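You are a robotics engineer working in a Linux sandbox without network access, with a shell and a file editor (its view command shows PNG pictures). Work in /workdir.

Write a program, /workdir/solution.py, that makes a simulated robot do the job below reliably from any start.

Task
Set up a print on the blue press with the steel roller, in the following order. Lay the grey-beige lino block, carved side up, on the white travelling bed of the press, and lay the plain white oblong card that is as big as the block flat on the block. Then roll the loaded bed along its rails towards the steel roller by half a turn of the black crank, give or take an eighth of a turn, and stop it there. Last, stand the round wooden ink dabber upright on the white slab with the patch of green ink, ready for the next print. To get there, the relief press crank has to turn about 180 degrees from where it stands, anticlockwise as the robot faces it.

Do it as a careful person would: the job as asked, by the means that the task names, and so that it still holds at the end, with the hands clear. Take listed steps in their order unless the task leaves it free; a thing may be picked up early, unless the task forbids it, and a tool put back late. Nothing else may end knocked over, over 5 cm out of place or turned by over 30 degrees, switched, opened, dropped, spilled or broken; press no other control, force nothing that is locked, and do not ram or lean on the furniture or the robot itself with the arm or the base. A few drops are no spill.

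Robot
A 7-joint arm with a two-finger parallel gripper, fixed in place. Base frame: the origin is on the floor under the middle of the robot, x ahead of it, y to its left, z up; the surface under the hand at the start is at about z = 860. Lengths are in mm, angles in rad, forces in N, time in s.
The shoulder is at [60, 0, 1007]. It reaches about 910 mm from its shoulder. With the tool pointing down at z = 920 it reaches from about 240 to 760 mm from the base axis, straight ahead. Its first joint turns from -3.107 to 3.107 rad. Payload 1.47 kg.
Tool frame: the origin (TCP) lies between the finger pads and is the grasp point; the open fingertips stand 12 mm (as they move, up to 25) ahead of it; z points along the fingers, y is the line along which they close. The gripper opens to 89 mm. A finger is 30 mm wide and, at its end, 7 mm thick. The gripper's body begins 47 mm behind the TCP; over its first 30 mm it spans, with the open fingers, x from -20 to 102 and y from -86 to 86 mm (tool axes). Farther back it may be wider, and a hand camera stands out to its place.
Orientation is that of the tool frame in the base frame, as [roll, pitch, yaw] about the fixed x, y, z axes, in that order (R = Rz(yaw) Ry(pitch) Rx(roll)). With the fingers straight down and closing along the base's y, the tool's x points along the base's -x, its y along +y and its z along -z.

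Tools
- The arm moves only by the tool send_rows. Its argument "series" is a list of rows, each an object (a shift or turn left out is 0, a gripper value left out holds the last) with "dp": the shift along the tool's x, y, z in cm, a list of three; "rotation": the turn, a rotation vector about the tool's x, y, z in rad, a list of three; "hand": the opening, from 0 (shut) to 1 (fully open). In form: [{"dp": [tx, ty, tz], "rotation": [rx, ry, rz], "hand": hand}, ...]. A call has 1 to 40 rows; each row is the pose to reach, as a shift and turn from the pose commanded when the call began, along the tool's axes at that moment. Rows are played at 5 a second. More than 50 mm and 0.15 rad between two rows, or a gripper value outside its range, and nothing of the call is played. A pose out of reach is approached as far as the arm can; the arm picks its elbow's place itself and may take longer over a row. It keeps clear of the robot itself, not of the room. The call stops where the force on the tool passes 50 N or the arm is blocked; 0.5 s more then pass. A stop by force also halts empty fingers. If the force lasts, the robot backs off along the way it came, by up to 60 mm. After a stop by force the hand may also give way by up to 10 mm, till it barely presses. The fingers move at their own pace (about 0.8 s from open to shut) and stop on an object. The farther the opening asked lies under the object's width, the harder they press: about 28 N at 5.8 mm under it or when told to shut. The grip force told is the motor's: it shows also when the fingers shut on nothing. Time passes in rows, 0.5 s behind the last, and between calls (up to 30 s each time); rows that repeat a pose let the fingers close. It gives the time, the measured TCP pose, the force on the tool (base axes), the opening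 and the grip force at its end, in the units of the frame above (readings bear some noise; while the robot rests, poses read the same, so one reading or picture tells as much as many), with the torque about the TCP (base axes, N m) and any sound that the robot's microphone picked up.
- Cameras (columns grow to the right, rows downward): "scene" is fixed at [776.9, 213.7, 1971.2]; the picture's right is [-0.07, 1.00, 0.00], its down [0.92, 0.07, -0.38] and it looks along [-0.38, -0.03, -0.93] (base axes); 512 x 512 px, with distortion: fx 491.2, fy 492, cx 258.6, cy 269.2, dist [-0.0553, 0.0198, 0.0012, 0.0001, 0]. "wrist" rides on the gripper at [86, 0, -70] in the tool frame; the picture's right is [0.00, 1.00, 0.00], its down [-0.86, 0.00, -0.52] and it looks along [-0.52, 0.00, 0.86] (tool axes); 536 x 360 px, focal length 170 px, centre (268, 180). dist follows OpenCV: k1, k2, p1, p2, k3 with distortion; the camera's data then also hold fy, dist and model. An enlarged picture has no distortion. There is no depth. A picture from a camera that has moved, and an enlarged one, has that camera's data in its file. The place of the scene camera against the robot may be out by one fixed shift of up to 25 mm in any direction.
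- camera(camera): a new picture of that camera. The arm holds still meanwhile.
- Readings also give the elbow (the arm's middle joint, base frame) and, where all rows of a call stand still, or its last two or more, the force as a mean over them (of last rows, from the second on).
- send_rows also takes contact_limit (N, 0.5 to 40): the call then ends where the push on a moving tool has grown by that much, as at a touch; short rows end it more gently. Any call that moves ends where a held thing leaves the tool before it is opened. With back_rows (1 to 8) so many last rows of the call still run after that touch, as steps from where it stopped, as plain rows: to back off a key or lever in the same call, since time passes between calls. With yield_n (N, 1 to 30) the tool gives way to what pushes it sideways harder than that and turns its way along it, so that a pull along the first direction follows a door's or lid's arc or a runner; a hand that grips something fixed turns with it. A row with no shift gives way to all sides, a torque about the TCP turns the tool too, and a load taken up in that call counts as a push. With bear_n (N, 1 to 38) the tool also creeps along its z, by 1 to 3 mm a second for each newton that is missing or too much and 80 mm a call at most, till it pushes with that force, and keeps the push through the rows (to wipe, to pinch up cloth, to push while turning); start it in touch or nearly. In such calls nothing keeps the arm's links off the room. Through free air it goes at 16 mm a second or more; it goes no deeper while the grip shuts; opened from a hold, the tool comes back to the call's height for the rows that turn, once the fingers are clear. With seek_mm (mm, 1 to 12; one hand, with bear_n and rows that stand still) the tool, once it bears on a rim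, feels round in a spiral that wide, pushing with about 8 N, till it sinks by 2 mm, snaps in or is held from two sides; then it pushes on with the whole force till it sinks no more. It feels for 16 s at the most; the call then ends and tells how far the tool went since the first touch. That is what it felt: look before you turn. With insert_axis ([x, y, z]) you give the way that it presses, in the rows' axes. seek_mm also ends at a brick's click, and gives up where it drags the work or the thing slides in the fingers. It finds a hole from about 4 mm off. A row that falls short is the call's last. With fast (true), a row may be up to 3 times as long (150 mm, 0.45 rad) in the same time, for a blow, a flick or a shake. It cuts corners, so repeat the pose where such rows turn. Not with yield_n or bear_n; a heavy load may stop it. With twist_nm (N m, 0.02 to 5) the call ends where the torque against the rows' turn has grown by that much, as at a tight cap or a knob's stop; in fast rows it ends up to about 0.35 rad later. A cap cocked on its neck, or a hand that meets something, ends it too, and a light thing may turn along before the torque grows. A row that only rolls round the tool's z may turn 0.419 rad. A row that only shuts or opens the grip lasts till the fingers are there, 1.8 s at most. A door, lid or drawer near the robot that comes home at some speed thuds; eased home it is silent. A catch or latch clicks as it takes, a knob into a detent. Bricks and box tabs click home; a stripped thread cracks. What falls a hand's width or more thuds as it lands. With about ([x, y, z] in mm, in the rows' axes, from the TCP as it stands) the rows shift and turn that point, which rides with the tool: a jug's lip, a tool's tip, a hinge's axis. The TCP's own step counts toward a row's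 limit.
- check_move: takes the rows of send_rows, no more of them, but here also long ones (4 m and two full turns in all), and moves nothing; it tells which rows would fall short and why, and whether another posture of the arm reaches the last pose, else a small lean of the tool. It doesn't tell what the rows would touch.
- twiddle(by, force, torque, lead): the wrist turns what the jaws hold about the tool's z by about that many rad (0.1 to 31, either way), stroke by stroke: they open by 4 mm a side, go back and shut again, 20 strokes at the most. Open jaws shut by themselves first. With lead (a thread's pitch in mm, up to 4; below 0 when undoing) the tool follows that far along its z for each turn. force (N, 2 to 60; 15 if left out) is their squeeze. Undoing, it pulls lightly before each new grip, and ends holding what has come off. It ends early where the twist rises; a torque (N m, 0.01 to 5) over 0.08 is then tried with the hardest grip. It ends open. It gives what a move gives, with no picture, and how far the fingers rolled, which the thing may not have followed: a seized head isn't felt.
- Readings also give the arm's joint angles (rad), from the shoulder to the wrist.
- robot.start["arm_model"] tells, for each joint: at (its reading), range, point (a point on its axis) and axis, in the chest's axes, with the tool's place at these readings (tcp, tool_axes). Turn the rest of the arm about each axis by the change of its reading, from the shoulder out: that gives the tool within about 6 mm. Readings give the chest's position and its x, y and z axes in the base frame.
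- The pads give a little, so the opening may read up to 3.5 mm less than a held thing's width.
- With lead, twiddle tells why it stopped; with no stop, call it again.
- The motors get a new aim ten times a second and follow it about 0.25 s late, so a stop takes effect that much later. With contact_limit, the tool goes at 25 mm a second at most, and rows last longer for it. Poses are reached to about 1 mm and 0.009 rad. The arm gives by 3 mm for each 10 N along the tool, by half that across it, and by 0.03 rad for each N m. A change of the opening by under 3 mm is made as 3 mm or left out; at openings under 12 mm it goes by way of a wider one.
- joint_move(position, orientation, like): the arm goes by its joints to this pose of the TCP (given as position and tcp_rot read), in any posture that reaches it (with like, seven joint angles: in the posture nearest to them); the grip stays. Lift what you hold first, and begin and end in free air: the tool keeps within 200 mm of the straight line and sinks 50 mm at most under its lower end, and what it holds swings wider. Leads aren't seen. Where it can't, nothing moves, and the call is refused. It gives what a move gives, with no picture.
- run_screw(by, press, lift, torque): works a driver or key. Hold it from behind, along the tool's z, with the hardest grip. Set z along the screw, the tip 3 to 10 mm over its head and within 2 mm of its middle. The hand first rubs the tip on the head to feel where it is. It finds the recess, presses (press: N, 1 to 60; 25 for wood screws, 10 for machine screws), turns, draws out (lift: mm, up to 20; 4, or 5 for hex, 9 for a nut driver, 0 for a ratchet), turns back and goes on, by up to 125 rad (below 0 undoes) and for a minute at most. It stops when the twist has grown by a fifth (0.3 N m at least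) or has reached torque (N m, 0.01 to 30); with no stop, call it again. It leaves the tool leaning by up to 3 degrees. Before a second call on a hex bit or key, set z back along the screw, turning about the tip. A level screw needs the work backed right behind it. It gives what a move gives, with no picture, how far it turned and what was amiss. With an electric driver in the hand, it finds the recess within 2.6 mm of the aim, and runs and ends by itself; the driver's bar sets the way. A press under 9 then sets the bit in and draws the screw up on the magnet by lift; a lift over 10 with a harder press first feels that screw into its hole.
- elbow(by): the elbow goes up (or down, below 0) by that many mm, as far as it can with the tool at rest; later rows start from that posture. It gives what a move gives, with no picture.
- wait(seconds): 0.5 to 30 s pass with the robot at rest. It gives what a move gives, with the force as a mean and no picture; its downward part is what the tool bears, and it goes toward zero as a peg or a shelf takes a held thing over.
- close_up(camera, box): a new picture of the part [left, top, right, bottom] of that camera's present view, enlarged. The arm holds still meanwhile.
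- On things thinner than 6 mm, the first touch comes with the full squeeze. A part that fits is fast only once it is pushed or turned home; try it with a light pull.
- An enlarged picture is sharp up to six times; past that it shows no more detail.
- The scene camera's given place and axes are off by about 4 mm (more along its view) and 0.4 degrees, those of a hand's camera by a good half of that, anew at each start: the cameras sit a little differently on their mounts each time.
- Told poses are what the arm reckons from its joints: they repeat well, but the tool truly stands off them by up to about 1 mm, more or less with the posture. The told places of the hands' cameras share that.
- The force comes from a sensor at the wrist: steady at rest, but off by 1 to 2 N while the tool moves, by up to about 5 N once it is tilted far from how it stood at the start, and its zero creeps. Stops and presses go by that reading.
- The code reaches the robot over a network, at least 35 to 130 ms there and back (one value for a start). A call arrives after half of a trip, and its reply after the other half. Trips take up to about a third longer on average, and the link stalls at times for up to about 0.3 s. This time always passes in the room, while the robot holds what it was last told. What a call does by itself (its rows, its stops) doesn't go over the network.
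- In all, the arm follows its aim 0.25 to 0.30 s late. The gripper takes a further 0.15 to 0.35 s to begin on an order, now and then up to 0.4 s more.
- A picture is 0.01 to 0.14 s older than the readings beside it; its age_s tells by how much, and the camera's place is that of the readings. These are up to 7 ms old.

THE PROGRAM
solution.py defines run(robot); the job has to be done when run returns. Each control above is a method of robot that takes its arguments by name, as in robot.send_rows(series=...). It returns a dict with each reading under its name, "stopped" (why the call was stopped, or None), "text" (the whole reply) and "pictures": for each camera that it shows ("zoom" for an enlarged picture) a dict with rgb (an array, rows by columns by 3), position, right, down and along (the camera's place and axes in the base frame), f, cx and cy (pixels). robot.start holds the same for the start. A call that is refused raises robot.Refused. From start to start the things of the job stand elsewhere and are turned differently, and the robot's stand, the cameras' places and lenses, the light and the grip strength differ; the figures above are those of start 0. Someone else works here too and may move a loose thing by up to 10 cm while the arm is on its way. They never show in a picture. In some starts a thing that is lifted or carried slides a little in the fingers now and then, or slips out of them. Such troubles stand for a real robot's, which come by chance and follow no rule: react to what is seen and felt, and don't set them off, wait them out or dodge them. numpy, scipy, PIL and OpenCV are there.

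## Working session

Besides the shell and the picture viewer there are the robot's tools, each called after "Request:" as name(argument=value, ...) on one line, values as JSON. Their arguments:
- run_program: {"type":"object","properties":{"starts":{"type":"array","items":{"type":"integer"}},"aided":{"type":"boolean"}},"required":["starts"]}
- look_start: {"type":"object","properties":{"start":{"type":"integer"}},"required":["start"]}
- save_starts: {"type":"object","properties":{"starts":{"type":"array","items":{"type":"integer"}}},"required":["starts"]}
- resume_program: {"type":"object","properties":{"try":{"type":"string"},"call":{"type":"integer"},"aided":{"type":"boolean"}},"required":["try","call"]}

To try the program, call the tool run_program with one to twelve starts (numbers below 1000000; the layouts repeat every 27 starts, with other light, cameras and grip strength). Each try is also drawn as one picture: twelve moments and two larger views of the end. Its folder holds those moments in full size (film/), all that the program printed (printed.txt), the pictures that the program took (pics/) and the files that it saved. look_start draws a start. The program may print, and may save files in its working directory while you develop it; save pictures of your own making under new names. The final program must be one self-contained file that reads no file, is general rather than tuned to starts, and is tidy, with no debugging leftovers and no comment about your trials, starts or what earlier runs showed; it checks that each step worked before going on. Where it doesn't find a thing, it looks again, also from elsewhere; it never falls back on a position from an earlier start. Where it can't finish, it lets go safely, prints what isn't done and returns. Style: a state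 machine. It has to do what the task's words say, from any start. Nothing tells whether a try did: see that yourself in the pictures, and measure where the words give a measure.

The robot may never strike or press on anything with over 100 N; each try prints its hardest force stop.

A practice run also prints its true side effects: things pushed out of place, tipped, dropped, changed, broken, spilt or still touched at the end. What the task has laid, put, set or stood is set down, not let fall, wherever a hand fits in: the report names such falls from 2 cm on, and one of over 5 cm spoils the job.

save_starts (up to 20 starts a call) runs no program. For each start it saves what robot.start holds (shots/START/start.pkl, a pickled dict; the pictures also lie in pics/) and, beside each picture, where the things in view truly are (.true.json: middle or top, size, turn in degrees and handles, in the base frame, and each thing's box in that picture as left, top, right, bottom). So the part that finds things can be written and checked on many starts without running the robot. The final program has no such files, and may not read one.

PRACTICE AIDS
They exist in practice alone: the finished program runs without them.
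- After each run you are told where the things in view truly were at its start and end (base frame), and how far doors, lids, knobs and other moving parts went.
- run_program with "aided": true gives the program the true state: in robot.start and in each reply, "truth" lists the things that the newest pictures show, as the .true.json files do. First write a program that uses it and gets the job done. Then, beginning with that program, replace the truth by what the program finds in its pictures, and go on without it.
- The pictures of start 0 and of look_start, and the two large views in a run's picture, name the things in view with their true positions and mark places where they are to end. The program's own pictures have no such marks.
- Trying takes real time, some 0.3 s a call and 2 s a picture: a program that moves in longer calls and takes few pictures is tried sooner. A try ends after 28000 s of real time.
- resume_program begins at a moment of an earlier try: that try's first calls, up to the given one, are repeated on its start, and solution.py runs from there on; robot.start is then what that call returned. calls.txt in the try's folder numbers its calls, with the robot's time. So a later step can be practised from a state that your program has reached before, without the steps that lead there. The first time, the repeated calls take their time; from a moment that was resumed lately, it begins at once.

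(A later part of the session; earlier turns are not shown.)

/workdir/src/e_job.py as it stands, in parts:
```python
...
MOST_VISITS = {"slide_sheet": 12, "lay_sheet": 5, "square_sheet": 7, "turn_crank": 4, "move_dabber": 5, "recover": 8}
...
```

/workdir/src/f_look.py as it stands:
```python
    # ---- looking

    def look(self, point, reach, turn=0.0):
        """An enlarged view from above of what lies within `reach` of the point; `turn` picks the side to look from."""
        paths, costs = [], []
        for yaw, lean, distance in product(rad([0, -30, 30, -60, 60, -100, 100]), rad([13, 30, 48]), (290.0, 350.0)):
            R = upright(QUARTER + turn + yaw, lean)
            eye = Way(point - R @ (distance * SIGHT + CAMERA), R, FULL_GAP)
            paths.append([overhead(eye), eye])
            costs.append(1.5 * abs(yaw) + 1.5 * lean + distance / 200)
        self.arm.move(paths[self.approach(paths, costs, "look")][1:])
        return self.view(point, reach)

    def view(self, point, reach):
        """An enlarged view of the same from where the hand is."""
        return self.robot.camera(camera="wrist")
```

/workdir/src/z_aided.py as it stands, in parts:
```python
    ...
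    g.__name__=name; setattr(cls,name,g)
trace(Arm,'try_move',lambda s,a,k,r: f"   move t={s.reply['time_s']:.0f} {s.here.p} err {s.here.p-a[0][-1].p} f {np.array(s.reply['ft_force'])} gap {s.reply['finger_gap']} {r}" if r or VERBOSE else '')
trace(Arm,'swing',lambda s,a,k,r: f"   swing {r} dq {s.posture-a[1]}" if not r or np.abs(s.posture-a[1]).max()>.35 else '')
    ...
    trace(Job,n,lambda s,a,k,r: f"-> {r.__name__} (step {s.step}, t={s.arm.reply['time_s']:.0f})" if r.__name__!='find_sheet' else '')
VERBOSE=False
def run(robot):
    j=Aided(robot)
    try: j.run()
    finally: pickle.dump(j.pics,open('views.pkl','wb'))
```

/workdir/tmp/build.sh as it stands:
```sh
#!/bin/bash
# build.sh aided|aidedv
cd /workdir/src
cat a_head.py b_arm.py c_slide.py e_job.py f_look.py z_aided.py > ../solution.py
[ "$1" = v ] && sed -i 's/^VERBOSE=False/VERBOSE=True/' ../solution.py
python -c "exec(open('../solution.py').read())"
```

Request:
run_program(starts=[1], aided=true)

```text
start 1: the program ran to its end; ended at 162 s after 127 calls; force stops 0; side effects: none; picture: runs/016_start1/film.png
truly, at the start (base frame, mm): lino block middle [624.0, 25.0, 863.0], turned 135.0 degrees; relief press bed top top [684.0, 334.0, 946.0], turned -45.0 degrees; printing card middle [502.0, 106.0, 860.0], turned -44.0 degrees; relief press crank middle [793.0, 213.0, 984.0], turned to 0.0 degrees (shut 0.0, open 667.0); ink dabber middle [414.0, 303.0, 907.0], turned 174.0 degrees; ink slab middle [795.0, -68.0, 864.0], turned 9.0 degrees
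truly, at the end (base frame, mm): lino block middle [578.0, 45.0, 863.0], turned 117.0 degrees; relief press bed top top [684.0, 334.0, 946.0], turned -45.0 degrees; printing card middle [453.0, 93.0, 860.0], turned -67.0 degrees; relief press crank middle [793.0, 213.0, 984.0], turned to 0.0 degrees (shut 0.0, open 667.0); ink dabber middle [414.0, 303.0, 907.0], turned 174.0 degrees; ink slab middle [795.0, -68.0, 864.0], turned 9.0 degrees; relief press bed middle [684.0, 334.0, 940.0], slid to 0.0 (shut 0.0, open 326.0)
truly, parts that move: relief press crank turns from 0 (shut) to 667 (open) degrees: 0 at the start, 0 to 0 on the way, 0 at the end; relief press bed slides from 0 (shut) to 326 (open) mm: 0 at the start, 0 to 0 on the way, 0 at the end; lino drawer slides from 0 (shut) to 416 (open) mm: 0 at the start, 0 to 0 on the way, 0 at the end; tenth drying rack leaf turns from 0 (shut) to 40 (open) degrees: -0 at the start, -0 to -0 on the way, -0 at the end
ck C 0 2.9999999999999997e-05 30
   approach None/4 q [ 0.  -0.1 -0.1  1.7  0.2  1.4 -0.9] 
no push brings the block to the edge
   grip (np.float64(89.0),) 88.8 0.0 
  see block [ -34.6 -277.9] -19.0 z [860.0, 866.0] tilt 0 off [0. 0.] 0.0
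  see card [-164.8 -272.2] -3.0 z [860.0, 861.0] tilt 0 off [-34.6  17.7] -4.0
TEST card 48 3 1.9999999999999998e-05 20
   approach 2/4 q [ 0.2 -0.5  0.   2.4  0.7  0.6 -0.9] 
  see card [-164.8 -272.2] -3.0 z [860.0, 861.0] tilt 0 off [0. 0.] 0.0
   move t=98 [-162.  -225.2  888.3] err [ 0.2 -0.8  5.1] f [-0.4 -0.2  0.8] gap 36.0 stopped in row 9: the force on the tool changed by as much as was asked; the commanded pose now lies on the row's line, as far along as the tool got 
  see card [-165.5 -289.9] -3.0 z [860.0, 861.0] tilt 0 off [0.3 2.3] -0.0
  see card [-165.5 -289.9] -3.0 z [860.0, 861.0] tilt 0 off [0. 0.] 0.0
TEST card 35 2 0.33333333333333337 50
   approach None/4 q [ 0.1 -0.5  0.   2.   0.1  1.4 -0.7] 
no push brings the card to the edge
   grip (np.float64(89.0),) 88.4 0.1 
  see card [-165.5 -289.9] -3.0 z [860.0, 861.0] tilt 0 off [0. 0.] 0.0
  see card [-165.5 -289.9] -3.0 z [860.0, 861.0] tilt 0 off [0. 0.] 0.0
TEST card 0 1 0.4 40
   approach None/4 q [ 0.1 -0.5 -0.   2.1  0.1  1.4 -0.7] 
no push brings the card to the edge
   grip (np.float64(89.0),) 88.4 0.1 
  see card [-165.5 -289.9] -3.0 z [860.0, 861.0] tilt 0 off [0. 0.] 0.0
  see card [-165.5 -289.9] -3.0 z [860.0, 861.0] tilt 0 off [0. 0.] 0.0
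TEST card 20 3 -0.4 40
   approach 2/4 q [ 0.2 -0.2  0.   1.8  0.2  1.2 -0.6] 
  see card [-165.5 -289.9] -3.0 z [860.0, 861.0] tilt 0 off [0. 0.] 0.0
   move t=132 [-136.1 -230.6  889.3] err [-0.1 -0.1  5.9] f [-0.1  0.   0.5] gap 36.0 stopped in row 9: the force on the tool changed by as much as was asked; the commanded pose now lies on the row's line, as far along as the tool got 
  see card [-178.2 -325.3] -22.0 z [860.0, 861.0] tilt 0 off [-2.8  3.1] 3.9
  see card [-178.2 -325.3] -22.0 z [860.0, 861.0] tilt 0 off [0. 0.] 0.0
TEST card C 0 2.9999999999999997e-05 30
   approach 0/4 q [ 0.5 -0.2  0.   1.8  0.   1.6  0.1] 
  see card [-178.2 -325.3] -22.0 z [860.0, 861.0] tilt 0 off [0. 0.] 0.0
   move t=154 [-247.6 -296.2  885.4] err [0.1 0.3 6. ] f [-0.4 -0.3  0.5] gap 0.0 stopped in row 8: the force on the tool changed by as much as was asked; the commanded pose now lies on the row's line, as far along as the tool got 
  see card [-155.6 -333.8] -22.0 z [860.0, 861.0] tilt 0 off [-5.2  2.8] -0.0
```

```bash
cd /workdir; cut -c1-130 runs/016_start1/printed.txt | grep -v 'off \[0. 0.\]'
```

```text
shoulder [-368.  -677.4 1006.9]
  see block [  13.4 -260.9] 0.0 z [860.0, 866.0] tilt 0 
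  see card [-130.1 -289.9] 1.0 z [860.0, 861.0] tilt 0 
  see slab [ 200.1 -205.8] 54.0 z [860.0, 868.0] tilt 0 
  see dabber [-331.6 -212.8] 39.0 z [860.0, 955.0] tilt 0 
TEST block 48 3 2.9999999999999997e-05 30
   approach 2/4 q [-0.1 -0.   0.   1.9  0.8  0.9 -1.3] 
   move t=27 [  13.2 -208.3  888.7] err [ 0.4 -0.2  5.5] f [0.1 0.  0.6] gap 35.6 stopped in row 8: the force on the tool changed 
  see block [  12.7 -288.5] 0.0 z [860.0, 866.0] tilt 0 off [-0.7  2.4] -0.0
TEST block 35 0 0.33333333333333337 50
   approach None/4 q [-0.2 -0.   0.   1.6  0.2  1.4 -1. ] 
no push brings the block to the edge
   grip (np.float64(89.0),) 88.8 0.0 
TEST block 35 2 -0.33333333333333337 50
   approach 2/4 q [-0.1 -0.   0.2  1.8 -0.5  1.   1.1] 
   move t=56 [  85.1 -307.8  889.8] err [0.1 0.4 5.7] f [-0.2 -0.2  0.7] gap 35.6 stopped in row 9: the force on the tool changed 
  see block [ -34.6 -277.9] -19.0 z [860.0, 866.0] tilt 0 off [1.7 2.4] 0.1
TEST block 0 3 0.4 40
   approach None/4 q [ 0.  -0.1 -0.1  1.7  0.2  1.4 -0.9] 
no push brings the block to the edge
   grip (np.float64(89.0),) 88.8 0.1 
TEST block 20 1 -0.3 30
   approach None/4 q [ 0.  -0.1 -0.1  1.7  0.2  1.4 -0.9] 
no push brings the block to the edge
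   grip (np.float64(89.0),) 88.8 0.1 
TEST block C 0 2.9999999999999997e-05 30
   approach None/4 q [ 0.  -0.1 -0.1  1.7  0.2  1.4 -0.9] 
no push brings the block to the edge
   grip (np.float64(89.0),) 88.8 0.0 
  see card [-164.8 -272.2] -3.0 z [860.0, 861.0] tilt 0 off [-34.6  17.7] -4.0
TEST card 48 3 1.9999999999999998e-05 20
   approach 2/4 q [ 0.2 -0.5  0.   2.4  0.7  0.6 -0.9] 
   move t=98 [-162.  -225.2  888.3] err [ 0.2 -0.8  5.1] f [-0.4 -0.2  0.8] gap 36.0 stopped in row 9: the force on the tool chang
  see card [-165.5 -289.9] -3.0 z [860.0, 861.0] tilt 0 off [0.3 2.3] -0.0
TEST card 35 2 0.33333333333333337 50
   approach None/4 q [ 0.1 -0.5  0.   2.   0.1  1.4 -0.7] 
no push brings the card to the edge
   grip (np.float64(89.0),) 88.4 0.1 
TEST card 0 1 0.4 40
   approach None/4 q [ 0.1 -0.5 -0.   2.1  0.1  1.4 -0.7] 
no push brings the card to the edge
   grip (np.float64(89.0),) 88.4 0.1 
TEST card 20 3 -0.4 40
   approach 2/4 q [ 0.2 -0.2  0.   1.8  0.2  1.2 -0.6] 
   move t=132 [-136.1 -230.6  889.3] err [-0.1 -0.1  5.9] f [-0.1  0.   0.5] gap 36.0 stopped in row 9: the force on the tool chan
  see card [-178.2 -325.3] -22.0 z [860.0, 861.0] tilt 0 off [-2.8  3.1] 3.9
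TEST card C 0 2.9999999999999997e-05 30
   approach 0/4 q [ 0.5 -0.2  0.   1.8  0.   1.6  0.1] 
   move t=154 [-247.6 -296.2  885.4] err [0.1 0.3 6. ] f [-0.4 -0.3  0.5] gap 0.0 stopped in row 8: the force on the tool changed 
  see card [-155.6 -333.8] -22.0 z [860.0, 861.0] tilt 0 off [-5.2  2.8] -0.0
```

```bash
cd /workdir/src && python - <<'EOF'
s=open('z_aided.py').read()
s=s.replace("VERBOSE=False\n","""VERBOSE=False
import builtins
LOG=open('log.txt','w')
def print(*a):
    builtins.print(*a,file=LOG,flush=True)
    if not str(a[0]).startswith(('  ','->','shoulder')): builtins.print(str(a[0])[:110])
""")
s=s.replace("gap {s.reply['finger_gap']} {r}\"","gap {s.reply['finger_gap']} {str(r)[:60]}\"")
s=s.replace("    finally: pickle","    finally: builtins.print(dict((k[1][:6]+str(k[0]),v) for k,v in j.visits.items() if k[1] in MOST_VISITS)); pickle")
open('z_aided.py','w').write(s)
EOF
../tmp/build.sh; rm -f log.txt
```

```text
(no output)
```

Request:
run_program(starts=[27,29,32,40,45,46,52,53], aided=true)

```text
start 27: the program ran to its end; ended at 310 s after 205 calls; force stops 0; side effects: none; picture: runs/017_start27/film.png
truly, at the start (base frame, mm): lino block middle [487.0, 217.0, 863.0], turned 33.0 degrees; relief press bed top top [507.0, 511.0, 946.0], turned -45.0 degrees; printing card middle [325.0, 283.0, 860.0], turned -44.0 degrees; relief press crank middle [616.0, 390.0, 984.0], turned to 0.0 degrees (shut 0.0, open 667.0); ink dabber middle [414.0, 393.0, 907.0], turned -84.0 degrees; ink slab middle [682.0, -55.0, 864.0], turned 156.0 degrees
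truly, at the end (base frame, mm): lino block middle [503.0, 516.0, 949.0], turned -46.0 degrees; relief press bed top top [507.0, 511.0, 946.0], turned -45.0 degrees; printing card middle [147.0, 377.0, 860.0], turned -68.0 degrees; relief press crank middle [616.0, 390.0, 984.0], turned to 0.0 degrees (shut 0.0, open 667.0); ink dabber middle [414.0, 393.0, 907.0], turned -84.0 degrees; ink slab middle [682.0, -55.0, 864.0], turned 156.0 degrees; tenth drying rack leaf middle [222.0, 830.0, 1065.0], turned to -0.0 degrees (shut 0.0, open 40.0); poster painting middle [205.0, 813.0, 984.0], its own corners [[41.0, 818.0, 984.0], [242.0, 653.0, 983.0], [369.0, 808.0, 984.0], [168.0, 973.0, 983.0]], 100% lying open; ninth drying rack leaf middle [222.0, 830.0, 980.0], turned to -0.0 degrees (shut 0.0, open 40.0); relief press bed middle [507.0, 511.0, 940.0], slid to 0.0 (shut 0.0, open 326.0); poster painting middle [205.0, 813.0, 899.0], its own corners [[42.0, 827.0, 899.0], [234.0, 652.0, 898.0], [368.0, 800.0, 899.0], [176.0, 975.0, 899.0]], 100% lying open; eighth drying rack leaf middle [222.0, 830.0, 895.0], turned to -0.0 degrees (shut 0.0, open 40.0)
truly, parts that move: relief press crank turns from 0 (shut) to 667 (open) degrees: 0 at the start, 0 to 0 on the way, 0 at the end; relief press bed slides from 0 (shut) to 326 (open) mm: 0 at the start, 0 to 0 on the way, 0 at the end; lino drawer slides from 0 (shut) to 416 (open) mm: 0 at the start, 0 to 0 on the way, 0 at the end; tenth drying rack leaf turns from 0 (shut) to 40 (open) degrees: -0 at the start, -0 to -0 on the way, -0 at the end; flower press platen slides from 0 (shut) to 33 (open) mm: 0 at the start, 0 to 0 on the way, 0 at the end; flower press screw turns from 0 (shut) to 1440 (open) degrees: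 0 at the start, 0 to 0 on the way, 0 at the end; ninth drying rack leaf turns from 0 (shut) to 40 (open) degrees: -0 at the start, -0 to -0 on the way, -0 at the end; eighth drying rack leaf turns from 0 (shut) to 40 (open) degrees: -0 at the start, -0 to -0 on the way, -0 at the end
lay_sheet: no way for the arm to pinch and lay the card from here
lay_sheet: no way for the arm to pinch and lay the card from here
lay_sheet: no way for the arm to pinch and lay the card from here
lay_sheet: no way for the arm to pinch and lay the card from here
slide_sheet: the fingers didn't come down on the bench
slide_sheet: the fingers didn't come down on the bench
slide_sheet: the fingers didn't come down on the bench
slide_sheet: the fingers didn't come down on the bench
slide_sheet: the fingers didn't come down on the bench
Not finished (too many tries): the card is not laid on the block; the crank is not turned by half a turn; the 
{'slide_0': 1, 'lay_sh0': 1, 'slide_1': 10, 'lay_sh1': 4, 'recove1': 9}

start 29: the program ran to its end; ended at 242 s after 146 calls; force stops 0; side effects: none; picture: runs/017_start29/film.png
truly, at the start (base frame, mm): lino block middle [638.0, 38.0, 863.0], turned 39.0 degrees; relief press bed top top [684.0, 405.0, 946.0], turned -45.0 degrees; printing card middle [502.0, 177.0, 860.0], turned -44.0 degrees; relief press crank middle [793.0, 284.0, 984.0], turned to 0.0 degrees (shut 0.0, open 667.0); ink dabber middle [432.0, 285.0, 907.0], turned 158.0 degrees; ink slab middle [817.0, -178.0, 864.0], turned 12.0 degrees
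truly, at the end (base frame, mm): lino block middle [741.0, 349.0, 949.0], turned -46.0 degrees; relief press bed top top [745.0, 344.0, 946.0], turned -45.0 degrees; printing card middle [739.0, 347.0, 953.0], turned -46.0 degrees; relief press crank middle [793.0, 284.0, 976.0], turned to 175.8 degrees (shut 0.0, open 667.0); ink dabber middle [816.0, -179.0, 915.0], turned 151.0 degrees; ink slab middle [817.0, -178.0, 864.0], turned 12.0 degrees; cosmos blossom middle [919.0, -255.0, 862.0], turned 45.0 degrees; flower press screw middle [1075.0, -184.0, 1033.0], turned to 0.0 degrees (shut 0.0, open 1440.0); cosmos blossom middle [969.0, -304.0, 862.0], turned 45.0 degrees; flower press platen middle [1075.0, -184.0, 926.0], slid to 0.0 (shut 0.0, open 33.0)
truly, parts that move: relief press crank turns from 0 (shut) to 667 (open) degrees: 0 at the start, 0 to 175.8 on the way, 175.8 at the end; relief press bed slides from 0 (shut) to 326 (open) mm: 0 at the start, 0 to 85.9 on the way, 85.9 at the end; lino drawer slides from 0 (shut) to 416 (open) mm: 0 at the start, 0 to 0 on the way, 0 at the end; flower press platen slides from 0 (shut) to 33 (open) mm: 0 at the start, 0 to 0 on the way, 0 at the end; flower press screw turns from 0 (shut) to 1440 (open) degrees: 0 at the start, 0 to 0 on the way, 0 at the end; tenth drying rack leaf turns from 0 (shut) to 40 (open) degrees: -0 at the start, -0 to -0 on the way, -0 at the end; ninth drying rack leaf turns from 0 (shut) to 40 (open) degrees: -0 at the start, -0 to -0 on the way, -0 at the end; eighth drying rack leaf turns from 0 (shut) to 40 (open) degrees: -0 at the start, -0 to -0 on the way, -0 at the end
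turn_crank: the arm fell short
Done: the block and the card lie on the bed, the crank is turned and the dabber stands on the ink.
{'slide_0': 1, 'lay_sh0': 1, 'slide_1': 2, 'lay_sh1': 1, 'turn_c2': 1, 'recove2': 1, 'move_d3': 1}

start 32: the program ran to its end; ended at 71 s after 61 calls; force stops 0; side effects: none; picture: runs/017_start32/film.png
truly, at the start (base frame, mm): lino block middle [514.0, -303.0, 863.0], turned -45.0 degrees; relief press bed top top [720.0, 3.0, 946.0], turned -90.0 degrees; printing card middle [430.0, -30.0, 860.0], turned -89.0 degrees; relief press crank middle [712.0, -160.0, 984.0], turned to 0.0 degrees (shut 0.0, open 667.0); ink dabber middle [574.0, 151.0, 907.0], turned -163.0 degrees; ink slab middle [476.0, -507.0, 864.0], turned -151.0 degrees; relief press bed middle [720.0, 3.0, 940.0], slid to 0.0 (shut 0.0, open 326.0)
truly, at the end (base frame, mm): lino block middle [357.0, -355.0, 863.0], turned -95.0 degrees; relief press bed top top [720.0, 3.0, 946.0], turned -90.0 degrees; printing card middle [430.0, -30.0, 860.0], turned -89.0 degrees; relief press crank middle [712.0, -160.0, 984.0], turned to 0.0 degrees (shut 0.0, open 667.0); ink dabber middle [574.0, 151.0, 907.0], turned -163.0 degrees; ink slab middle [476.0, -507.0, 864.0], turned -151.0 degrees; cosmos blossom middle [420.0, -630.0, 862.0], turned 0.0 degrees
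truly, parts that move: relief press crank turns from 0 (shut) to 667 (open) degrees: 0 at the start, 0 to 0 on the way, 0 at the end; relief press bed slides from 0 (shut) to 326 (open) mm: 0 at the start, 0 to 0 on the way, 0 at the end; lino drawer slides from 0 (shut) to 416 (open) mm: 0 at the start, 0 to 0 on the way, 0 at the end; tenth drying rack leaf turns from 0 (shut) to 40 (open) degrees: -0 at the start, -0 to -0 on the way, -0 at the end; flower press screw turns from 0 (shut) to 1440 (open) degrees: 0 at the start, 0 to 0 on the way, 0 at the end; flower press platen slides from 0 (shut) to 33 (open) mm: 0 at the start, 0 to 0 on the way, 0 at the end
lay_sheet: no way for the arm to pinch and lay the block from here
lay_sheet: no way for the arm to pinch and lay the block from here
lay_sheet: no way for the arm to pinch and lay the block from here
lay_sheet: no way for the arm to pinch and lay the block from here
lay_sheet: no way for the arm to pinch and lay the block from here
Not finished (too many tries): the block is not laid on the bed; the card is not laid on the block; the crank 
{'slide_0': 1, 'lay_sh0': 6, 'recove0': 5}

start 40: the program ran to its end; ended at 97 s after 78 calls; force stops 0; side effects: none; picture: runs/017_start40/film.png
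truly, at the start (base frame, mm): lino block middle [491.0, 171.0, 863.0], turned -107.0 degrees; relief press bed top top [507.0, 440.0, 946.0], turned -45.0 degrees; printing card middle [325.0, 212.0, 860.0], turned -44.0 degrees; relief press crank middle [616.0, 319.0, 984.0], turned to 0.0 degrees (shut 0.0, open 667.0); ink dabber middle [203.0, 340.0, 907.0], turned 149.0 degrees; ink slab middle [523.0, -48.0, 864.0], turned 139.0 degrees
truly, at the end (base frame, mm): lino block middle [474.0, 179.0, 863.0], turned -113.0 degrees; relief press bed top top [507.0, 440.0, 946.0], turned -45.0 degrees; printing card middle [325.0, 212.0, 860.0], turned -44.0 degrees; relief press crank middle [616.0, 319.0, 984.0], turned to 0.0 degrees (shut 0.0, open 667.0); ink dabber middle [203.0, 340.0, 907.0], turned 149.0 degrees; ink slab middle [523.0, -48.0, 864.0], turned 139.0 degrees; relief press bed middle [507.0, 440.0, 940.0], slid to 0.0 (shut 0.0, open 326.0)
truly, parts that move: relief press crank turns from 0 (shut) to 667 (open) degrees: 0 at the start, 0 to 0 on the way, 0 at the end; relief press bed slides from 0 (shut) to 326 (open) mm: 0 at the start, 0 to 0 on the way, 0 at the end; lino drawer slides from 0 (shut) to 416 (open) mm: 0 at the start, 0 to 0 on the way, 0 at the end; tenth drying rack leaf turns from 0 (shut) to 40 (open) degrees: -0 at the start, -0 to -0 on the way, -0 at the end
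slide_sheet: no push brings the block to the edge
slide_sheet: no push brings the block to the edge
slide_sheet: no push brings the block to the edge
slide_sheet: no push brings the block to the edge
slide_sheet: no push brings the block to the edge
slide_sheet: no push brings the block to the edge
slide_sheet: no push brings the block to the edge
slide_sheet: no push brings the block to the edge
slide_sheet: no push brings the block to the edge
Not finished (too many tries): the block is not laid on the bed; the card is not laid on the block; the crank 
{'slide_0': 10, 'recove0': 9}

start 45: the program ran to its end; ended at 92 s after 57 calls; force stops 0; side effects: none; picture: runs/017_start45/film.png
truly, at the start (base frame, mm): lino block middle [303.0, -214.0, 863.0], turned -86.0 degrees; relief press bed top top [620.0, -47.0, 946.0], turned -90.0 degrees; printing card middle [330.0, -80.0, 860.0], turned -89.0 degrees; relief press crank middle [612.0, -210.0, 984.0], turned to 0.0 degrees (shut 0.0, open 667.0); ink dabber middle [438.0, 25.0, 907.0], turned -1.0 degrees; ink slab middle [360.0, -553.0, 864.0], turned -159.0 degrees
truly, at the end (base frame, mm): lino block middle [622.0, -41.0, 949.0], turned -90.0 degrees; relief press bed top top [620.0, -47.0, 946.0], turned -90.0 degrees; printing card middle [330.0, -80.0, 860.0], turned -89.0 degrees; relief press crank middle [612.0, -210.0, 984.0], turned to 0.0 degrees (shut 0.0, open 667.0); ink dabber middle [438.0, 25.0, 907.0], turned -1.0 degrees; ink slab middle [360.0, -553.0, 864.0], turned -159.0 degrees; relief press bed middle [620.0, -47.0, 940.0], slid to 0.0 (shut 0.0, open 326.0); lino drawer middle [483.0, -97.0, 711.0], slid to 0.0 (shut 0.0, open 416.0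)
truly, parts that move: relief press crank turns from 0 (shut) to 667 (open) degrees: 0 at the start, 0 to 0 on the way, 0 at the end; relief press bed slides from 0 (shut) to 326 (open) mm: 0 at the start, 0 to 0 on the way, 0 at the end; lino drawer slides from 0 (shut) to 416 (open) mm: 0 at the start, 0 to 0 on the way, 0 at the end; tenth drying rack leaf turns from 0 (shut) to 40 (open) degrees: -0 at the start, -0 to -0 on the way, -0 at the end; card drawer slides from 0 (shut) to 416 (open) mm: 0 at the start, 0 to 0 on the way, 0 at the end; ninth drying rack leaf turns from 0 (shut) to 40 (open) degrees: -0 at the start, -0 to -0 on the way, -0 at the end; eighth drying rack leaf turns from 0 (shut) to 40 (open) degrees: -0 at the start, -0 to -0 on the way, -0 at the end
find_sheet: no way for the arm to look
find_sheet: no way for the arm to look
find_sheet: no way for the arm to look
find_sheet: no way for the arm to look
find_sheet: no way for the arm to look
find_sheet: no way for the arm to look
find_sheet: no way for the arm to look
find_sheet: no way for the arm to look
find_sheet: no way for the arm to look
Not finished (too many tries): the block is not laid on the bed; the card is not laid on the block; the crank 
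{'slide_0': 1, 'lay_sh0': 1, 'recove0': 9}

start 46: the program ran to its end; ended at 244 s after 160 calls; force stops 0; side effects: print paper on the floor; picture: runs/017_start46/film.png
truly, at the start (base frame, mm): lino block middle [677.0, 60.0, 863.0], turned -21.0 degrees; relief press bed top top [719.0, 370.0, 946.0], turned -45.0 degrees; printing card middle [537.0, 141.0, 860.0], turned -44.0 degrees; relief press crank middle [828.0, 249.0, 984.0], turned to 0.0 degrees (shut 0.0, open 667.0); ink dabber middle [495.0, 342.0, 907.0], turned -99.0 degrees; ink slab middle [838.0, -49.0, 864.0], turned -46.0 degrees
truly, at the end (base frame, mm): lino block middle [716.0, 375.0, 949.0], turned -46.0 degrees; relief press bed top top [719.0, 370.0, 946.0], turned -45.0 degrees; printing card middle [568.0, -233.0, 0.0], turned -141.0 degrees; relief press crank middle [828.0, 249.0, 984.0], turned to 0.0 degrees (shut 0.0, open 667.0); ink dabber middle [495.0, 342.0, 907.0], turned -99.0 degrees; ink slab middle [838.0, -49.0, 864.0], turned -46.0 degrees
truly, parts that move: relief press crank turns from 0 (shut) to 667 (open) degrees: 0 at the start, 0 to 0 on the way, 0 at the end; relief press bed slides from 0 (shut) to 326 (open) mm: 0 at the start, 0 to 0 on the way, 0 at the end; lino drawer slides from 0 (shut) to 416 (open) mm: 0 at the start, 0 to 0 on the way, 0 at the end; tenth drying rack leaf turns from 0 (shut) to 40 (open) degrees: -0 at the start, -0 to -0 on the way, -0 at the end; ninth drying rack leaf turns from 0 (shut) to 40 (open) degrees: -0 at the start, -0 to -0 on the way, -0 at the end; eighth drying rack leaf turns from 0 (shut) to 40 (open) degrees: -0 at the start, -0 to -0 on the way, -0 at the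 end; seventh drying rack leaf turns from 0 (shut) to 40 (open) degrees: -0 at the start, -0 to -0 on the way, -0 at the end; sixth drying rack leaf turns from 0 (shut) to 40 (open) degrees: -0 at the start, -0 to -0 on the way, -0 at the end
lay_sheet: stopped in row 22: the held thing left the tool; the commanded pose is now the measured one
slide_sheet: no push brings the card to the edge
slide_sheet: no push brings the card to the edge
slide_sheet: no push brings the card to the edge
slide_sheet: no push brings the card to the edge
slide_sheet: no push brings the card to the edge
slide_sheet: no push brings the card to the edge
slide_sheet: no push brings the card to the edge
slide_sheet: no push brings the card to the edge
slide_sheet: no push brings the card to the edge
Not finished (too many tries): the card is not laid on the block; the crank is not turned by half a turn; the 
{'slide_0': 4, 'lay_sh0': 2, 'recove0': 1, 'slide_1': 9, 'recove1': 9}

start 52: the program ran to its end; ended at 149 s after 95 calls; force stops 0; side effects: none; picture: runs/017_start52/film.png
truly, at the start (base frame, mm): lino block middle [414.0, -292.0, 863.0], turned -105.0 degrees; relief press bed top top [620.0, -97.0, 946.0], turned -90.0 degrees; printing card middle [330.0, -130.0, 860.0], turned -89.0 degrees; relief press crank middle [612.0, -260.0, 984.0], turned to 0.0 degrees (shut 0.0, open 667.0); ink dabber middle [383.0, 6.0, 907.0], turned 138.0 degrees; ink slab middle [329.0, -498.0, 864.0], turned -63.0 degrees
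truly, at the end (base frame, mm): lino block middle [622.0, -91.0, 949.0], turned -91.0 degrees; relief press bed top top [620.0, -97.0, 946.0], turned -90.0 degrees; printing card middle [330.0, -130.0, 860.0], turned -89.0 degrees; relief press crank middle [612.0, -260.0, 984.0], turned to 0.0 degrees (shut 0.0, open 667.0); ink dabber middle [383.0, 6.0, 907.0], turned 138.0 degrees; ink slab middle [329.0, -498.0, 864.0], turned -63.0 degrees; relief press bed middle [620.0, -97.0, 940.0], slid to 0.0 (shut 0.0, open 326.0)
truly, parts that move: relief press crank turns from 0 (shut) to 667 (open) degrees: 0 at the start, 0 to 0 on the way, 0 at the end; relief press bed slides from 0 (shut) to 326 (open) mm: 0 at the start, 0 to 0 on the way, 0 at the end; lino drawer slides from 0 (shut) to 416 (open) mm: 0 at the start, 0 to 0 on the way, 0 at the end; tenth drying rack leaf turns from 0 (shut) to 40 (open) degrees: -0 at the start, -0 to -0 on the way, -0 at the end; ninth drying rack leaf turns from 0 (shut) to 40 (open) degrees: -0 at the start, -0 to -0 on the way, -0 at the end; eighth drying rack leaf turns from 0 (shut) to 40 (open) degrees: -0 at the start, -0 to -0 on the way, -0 at the end
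lay_sheet: no way for the arm to pinch and lay the block from here
lay_sheet: no way for the arm to pinch and lay the block from here
lay_sheet: no way for the arm to pinch and lay the block from here
find_sheet: no way for the arm to look
find_sheet: no way for the arm to look
find_sheet: no way for the arm to look
find_sheet: no way for the arm to look
find_sheet: no way for the arm to look
find_sheet: no way for the arm to look
Not finished (too many tries): the block is not laid on the bed; the card is not laid on the block; the crank 
{'slide_0': 3, 'lay_sh0': 4, 'recove0': 9}

start 53: the program ran to its end; ended at 289 s after 170 calls; force stops 0; side effects: none; picture: runs/017_start53/film.png
truly, at the start (base frame, mm): lino block middle [464.0, -13.0, 863.0], turned -93.0 degrees; relief press bed top top [670.0, 253.0, 946.0], turned -90.0 degrees; printing card middle [380.0, 220.0, 860.0], turned -89.0 degrees; relief press crank middle [662.0, 90.0, 984.0], turned to 0.0 degrees (shut 0.0, open 667.0); ink dabber middle [494.0, 403.0, 907.0], turned -121.0 degrees; ink slab middle [374.0, -215.0, 864.0], turned -135.0 degrees
truly, at the end (base frame, mm): lino block middle [671.0, 169.0, 949.0], turned -89.0 degrees; relief press bed top top [670.0, 165.0, 946.0], turned -90.0 degrees; printing card middle [671.0, 167.0, 953.0], turned -90.0 degrees; relief press crank middle [662.0, 90.0, 976.0], turned to 180.3 degrees (shut 0.0, open 667.0); ink dabber middle [373.0, -214.0, 915.0], turned -175.0 degrees; ink slab middle [374.0, -215.0, 864.0], turned -135.0 degrees; cosmos blossom middle [370.0, -380.0, 862.0], turned 0.0 degrees; flower press screw middle [530.0, -440.0, 1033.0], turned to 0.0 degrees (shut 0.0, open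 1440.0); cosmos blossom middle [370.0, -450.0, 862.0], turned 0.0 degrees; flower press platen middle [530.0, -440.0, 926.0], slid to 0.0 (shut 0.0, open 33.0)
truly, parts that move: relief press crank turns from 0 (shut) to 667 (open) degrees: 0 at the start, 0 to 180.3 on the way, 180.3 at the end; relief press bed slides from 0 (shut) to 326 (open) mm: 0 at the start, 0 to 88.1 on the way, 88.1 at the end; lino drawer slides from 0 (shut) to 416 (open) mm: 0 at the start, 0 to 0 on the way, 0 at the end; tenth drying rack leaf turns from 0 (shut) to 40 (open) degrees: -0 at the start, -0 to -0 on the way, -0 at the end; flower press screw turns from 0 (shut) to 1440 (open) degrees: 0 at the start, 0 to 0 on the way, 0 at the end; flower press platen slides from 0 (shut) to 33 (open) mm: 0 at the start, 0 to 0 on the way, 0 at the end; ninth drying rack leaf turns from 0 (shut) to 40 (open) degrees: -0 at the start, -0 to -0 on the way, -0 at the end; card drawer slides from 0 (shut) to 416 (open) mm: 0 at the start, 0 to 0 on the way, 0 at the end
slide_sheet: the fingers didn't come down on the bench
Done: the block and the card lie on the bed, the crank is turned and the dabber stands on the ink.
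{'slide_0': 4, 'recove0': 1, 'lay_sh0': 1, 'slide_1': 1, 'lay_sh1': 1, 'turn_c2': 1, 'move_d3': 1}
```

```bash
cd /workdir/runs; f(){ grep -v 'off \[0. 0.\]\|changed by as much\|^->' $1/log.txt | cut -c1-125 | uniq | head -$2; echo; }; f 017_start46 40; f 017_start27 32 | tail -22; f 017_start45 22 | tail -12; f 017_start53 22 | tail -17; grep -B3 -A3 'fell short' 017_start29/log.txt | cut -c1-125 | head
```

```text
shoulder [-366.9 -727.5 1007. ]
  see block [  26.9 -248.9] 24.0 z [860.0, 866.0] tilt 0 
  see card [-129.4 -290.6] 1.0 z [860.0, 861.0] tilt 0 
  see slab [ 217.8 -212.1] -1.0 z [860.0, 868.0] tilt 0 
  see dabber [-301.2 -178.2] -54.0 z [860.0, 955.0] tilt 0 
   approach 8/20 q [-0.1  0.4  0.   1.2  0.6  1.4  1.8] 
  see block [  77.8 -364.9] 24.0 z [860.0, 866.0] tilt 0 off [-0.8  0.1] -0.0
   approach 12/16 q [-0.6  0.2  0.1  1.5  0.8  1.6 -0.2] 
   grip (0.0,) 5.6 26.7 
   move t=63 [-192.8 -233.4 1019.1] err [   0.2 -215.9  -19.2] f [-1.7 -1.9 -0.5] gap 0.0 stopped in row 22: the held thing l
lay_sheet: stopped in row 22: the held thing left the tool; the commanded pose is now the measured one
   grip (44.0,) 43.6 0.1 
  see block [-167.6 -198.7] -4.0 z [860.0, 867.0] tilt 1 
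   approach 4/20 q [0.3 0.4 0.1 1.  0.3 1.8 1.3] 
  see block [  21.2 -295.6] -46.0 z [860.0, 867.0] tilt 1 off [-6.1 -5.9] 0.0
   approach 17/20 q [ 0.1  0.2  0.1  1.2 -0.   1.7  0.2] 
  see block [ 122.3 -318.9] 3.0 z [860.0, 867.0] tilt 1 off [ 2.9 44.3] 26.1
   approach 6/20 q [-0.2  0.6  0.1  0.8  0.2  1.5 -0.9] 
  see block [ 132.2 -365.6] 16.0 z [860.0, 866.0] tilt 0 off [ 2.  -0.6] -0.4
   approach 14/16 q [-0.6  0.3  0.   1.4  0.9  1.5 -0.1] 
   grip (0.0,) 5.6 27.1 
  see block [-168.3    1.4] -1.0 z [946.0, 952.0] tilt 0 off [-0.3  1.4] -1.0
  see card [ 157.  -533.2] 84.0 z [0.0, 1.0] tilt 0 off [ 286.4 -242.5] 83.0
slide_sheet: no push brings the card to the edge
   grip (np.float64(89.0),) 88.8 0.0 
slide_sheet: no push brings the card to the edge
   grip (np.float64(89.0),) 88.8 0.0 
slide_sheet: no push brings the card to the edge
   grip (np.float64(89.0),) 88.8 0.0 
slide_sheet: no push brings the card to the edge
   grip (np.float64(89.0),) 88.8 0.0 
slide_sheet: no push brings the card to the edge
   grip (np.float64(89.0),) 88.8 0.0 
slide_sheet: no push brings the card to the edge
   grip (np.float64(89.0),) 88.8 0.0 
slide_sheet: no push brings the card to the edge
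   grip (np.float64(89.0),) 88.8 0.1 
slide_sheet: no push brings the card to the edge
   grip (np.float64(89.0),) 88.8 0.1 
slide_sheet: no push brings the card to the edge

  see card [-243.2 -261.6] -22.0 z [860.0, 861.0] tilt 0 off [4.1 6.6] -0.1
   approach 6/20 q [ 0.9 -0.2  0.2  1.9 -0.2  1.2  0.7] 
  see card [-274.4 -332.3] -23.0 z [860.0, 861.0] tilt 0 off [10.6 32.7] -1.0
   approach 2/20 q [ 1.  -0.1  0.1  1.7  0.   1.6  0.7] 
  see card [-287.8 -365.6] -23.0 z [860.0, 861.0] tilt 0 off [ 0.4 -0.6] -0.0
   approach None/16 q [ 1.2 -0.7  0.2  2.2  0.   1.5  0.6] 
lay_sheet: no way for the arm to pinch and lay the card from here
   grip (np.float64(89.0),) 88.8 0.0 
   approach None/16 q [ 1.2 -0.8  0.2  2.2  0.   1.5  0.6] 
lay_sheet: no way for the arm to pinch and lay the card from here
   grip (np.float64(89.0),) 88.8 0.0 
   approach None/16 q [ 1.2 -0.7  0.2  2.2  0.   1.5  0.6] 
lay_sheet: no way for the arm to pinch and lay the card from here
   grip (np.float64(89.0),) 88.8 0.0 
   approach 4/20 q [ 1.3 -0.3  0.   1.8 -0.2  1.9 -0.7] 
  see card [-304.8 -357.1] -23.0 z [860.0, 861.0] tilt 0 off [1.4 0.7] -0.0
   approach None/16 q [ 1.2 -0.7  0.2  2.2 -0.   1.4  0.6] 
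lay_sheet: no way for the arm to pinch and lay the card from here
   grip (np.float64(89.0),) 88.3 0.1 
   approach 0/20 q [ 1.1 -0.5  0.   2.   0.   1.6 -0.8] 
  see card [-322.4 -349.3] -23.0 z [860.0, 861.0] tilt 0 off [ 0.7 -0. ] -0.0

   grip (0.0,) 5.8 24.8 
   approach None/42 q [-1.6 -1.5  0.5  2.5  1.4  1.6  0.5] 
find_sheet: no way for the arm to look
   grip (44.0,) 44.2 0.2 
   approach None/42 q [-1.6 -1.5  0.5  2.5  1.4  1.6  0.5] 
find_sheet: no way for the arm to look
   grip (44.0,) 44.2 0.0 
   approach None/42 q [-1.6 -1.5  0.5  2.5  1.4  1.6  0.5] 
find_sheet: no way for the arm to look
   grip (44.0,) 44.2 0.1 
   approach None/42 q [-1.6 -1.5  0.5  2.5  1.4  1.6  0.5] 

slide_sheet: the fingers didn't come down on the bench
   grip (44.0,) 43.5 0.0 
  see block [  74. -259.] -3.0 z [860.0, 866.0] tilt 0 off [-29. -53.] 0.0
   approach 0/20 q [-0.2 -0.5 -0.   2.  -0.   1.6 -1.7] 
  see block [  20. -238.] -25.0 z [860.0, 866.0] tilt 0 off [3.7 6.1] 0.9
   approach 9/20 q [ 0.  -0.8 -0.   2.4  0.6  1.3  1.9] 
  see block [  54. -257.] -33.0 z [860.0, 866.0] tilt 0 off [-1.   0.3] -0.4
   approach 0/20 q [ 0.  -0.2 -0.   1.8 -0.   1.6 -2.6] 
  see block [ -17. -363.] -33.0 z [860.0, 866.0] tilt 0 off [-0.9  2. ] -0.0
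   approach 4/16 q [ 2.  -0.9 -0.2  2.4 -0.9  2.3  0.6] 
   grip (0.0,) 5.6 24.8 
  see block [-167.    1.] 0.0 z [946.0, 952.0] tilt 0 off [1. 1.] 0.0
  see card [-131. -290.] 0.0 z [860.0, 861.0] tilt 0 off [-1.  0.] -1.0
   approach 2/20 q [ 0.5 -0.1  0.   1.6  0.   1.6  0.5] 
  see card [-130. -365.] 0.0 z [860.0, 861.0] tilt 0 off [ 1. -0.] -0.0
   approach 0/16 q [ 2.3 -1.  -0.3  2.4 -1.1  2.   0.3] 

   approach 1/6 q [ 0.2  0.2 -0.   1.5  0.4  1.1  2.4] 
   grip (21.0,) 23.1 18.8 
   grip (44.0,) 44.0 0.1 
   move t=188 [   6.3 -247.6 1149.3] err [ 6.3 -2.1  9.3] f [0.4 0.1 0.5] gap 44.0 the arm fell short 
turn_crank: the arm fell short
   grip (np.float64(44.0),) 44.0 0.1 
-> find_crank (step 2, t=189) 
  crank 175.8 (array([-76.4,   0. ,   0. ]), np.float64(946.0))
```

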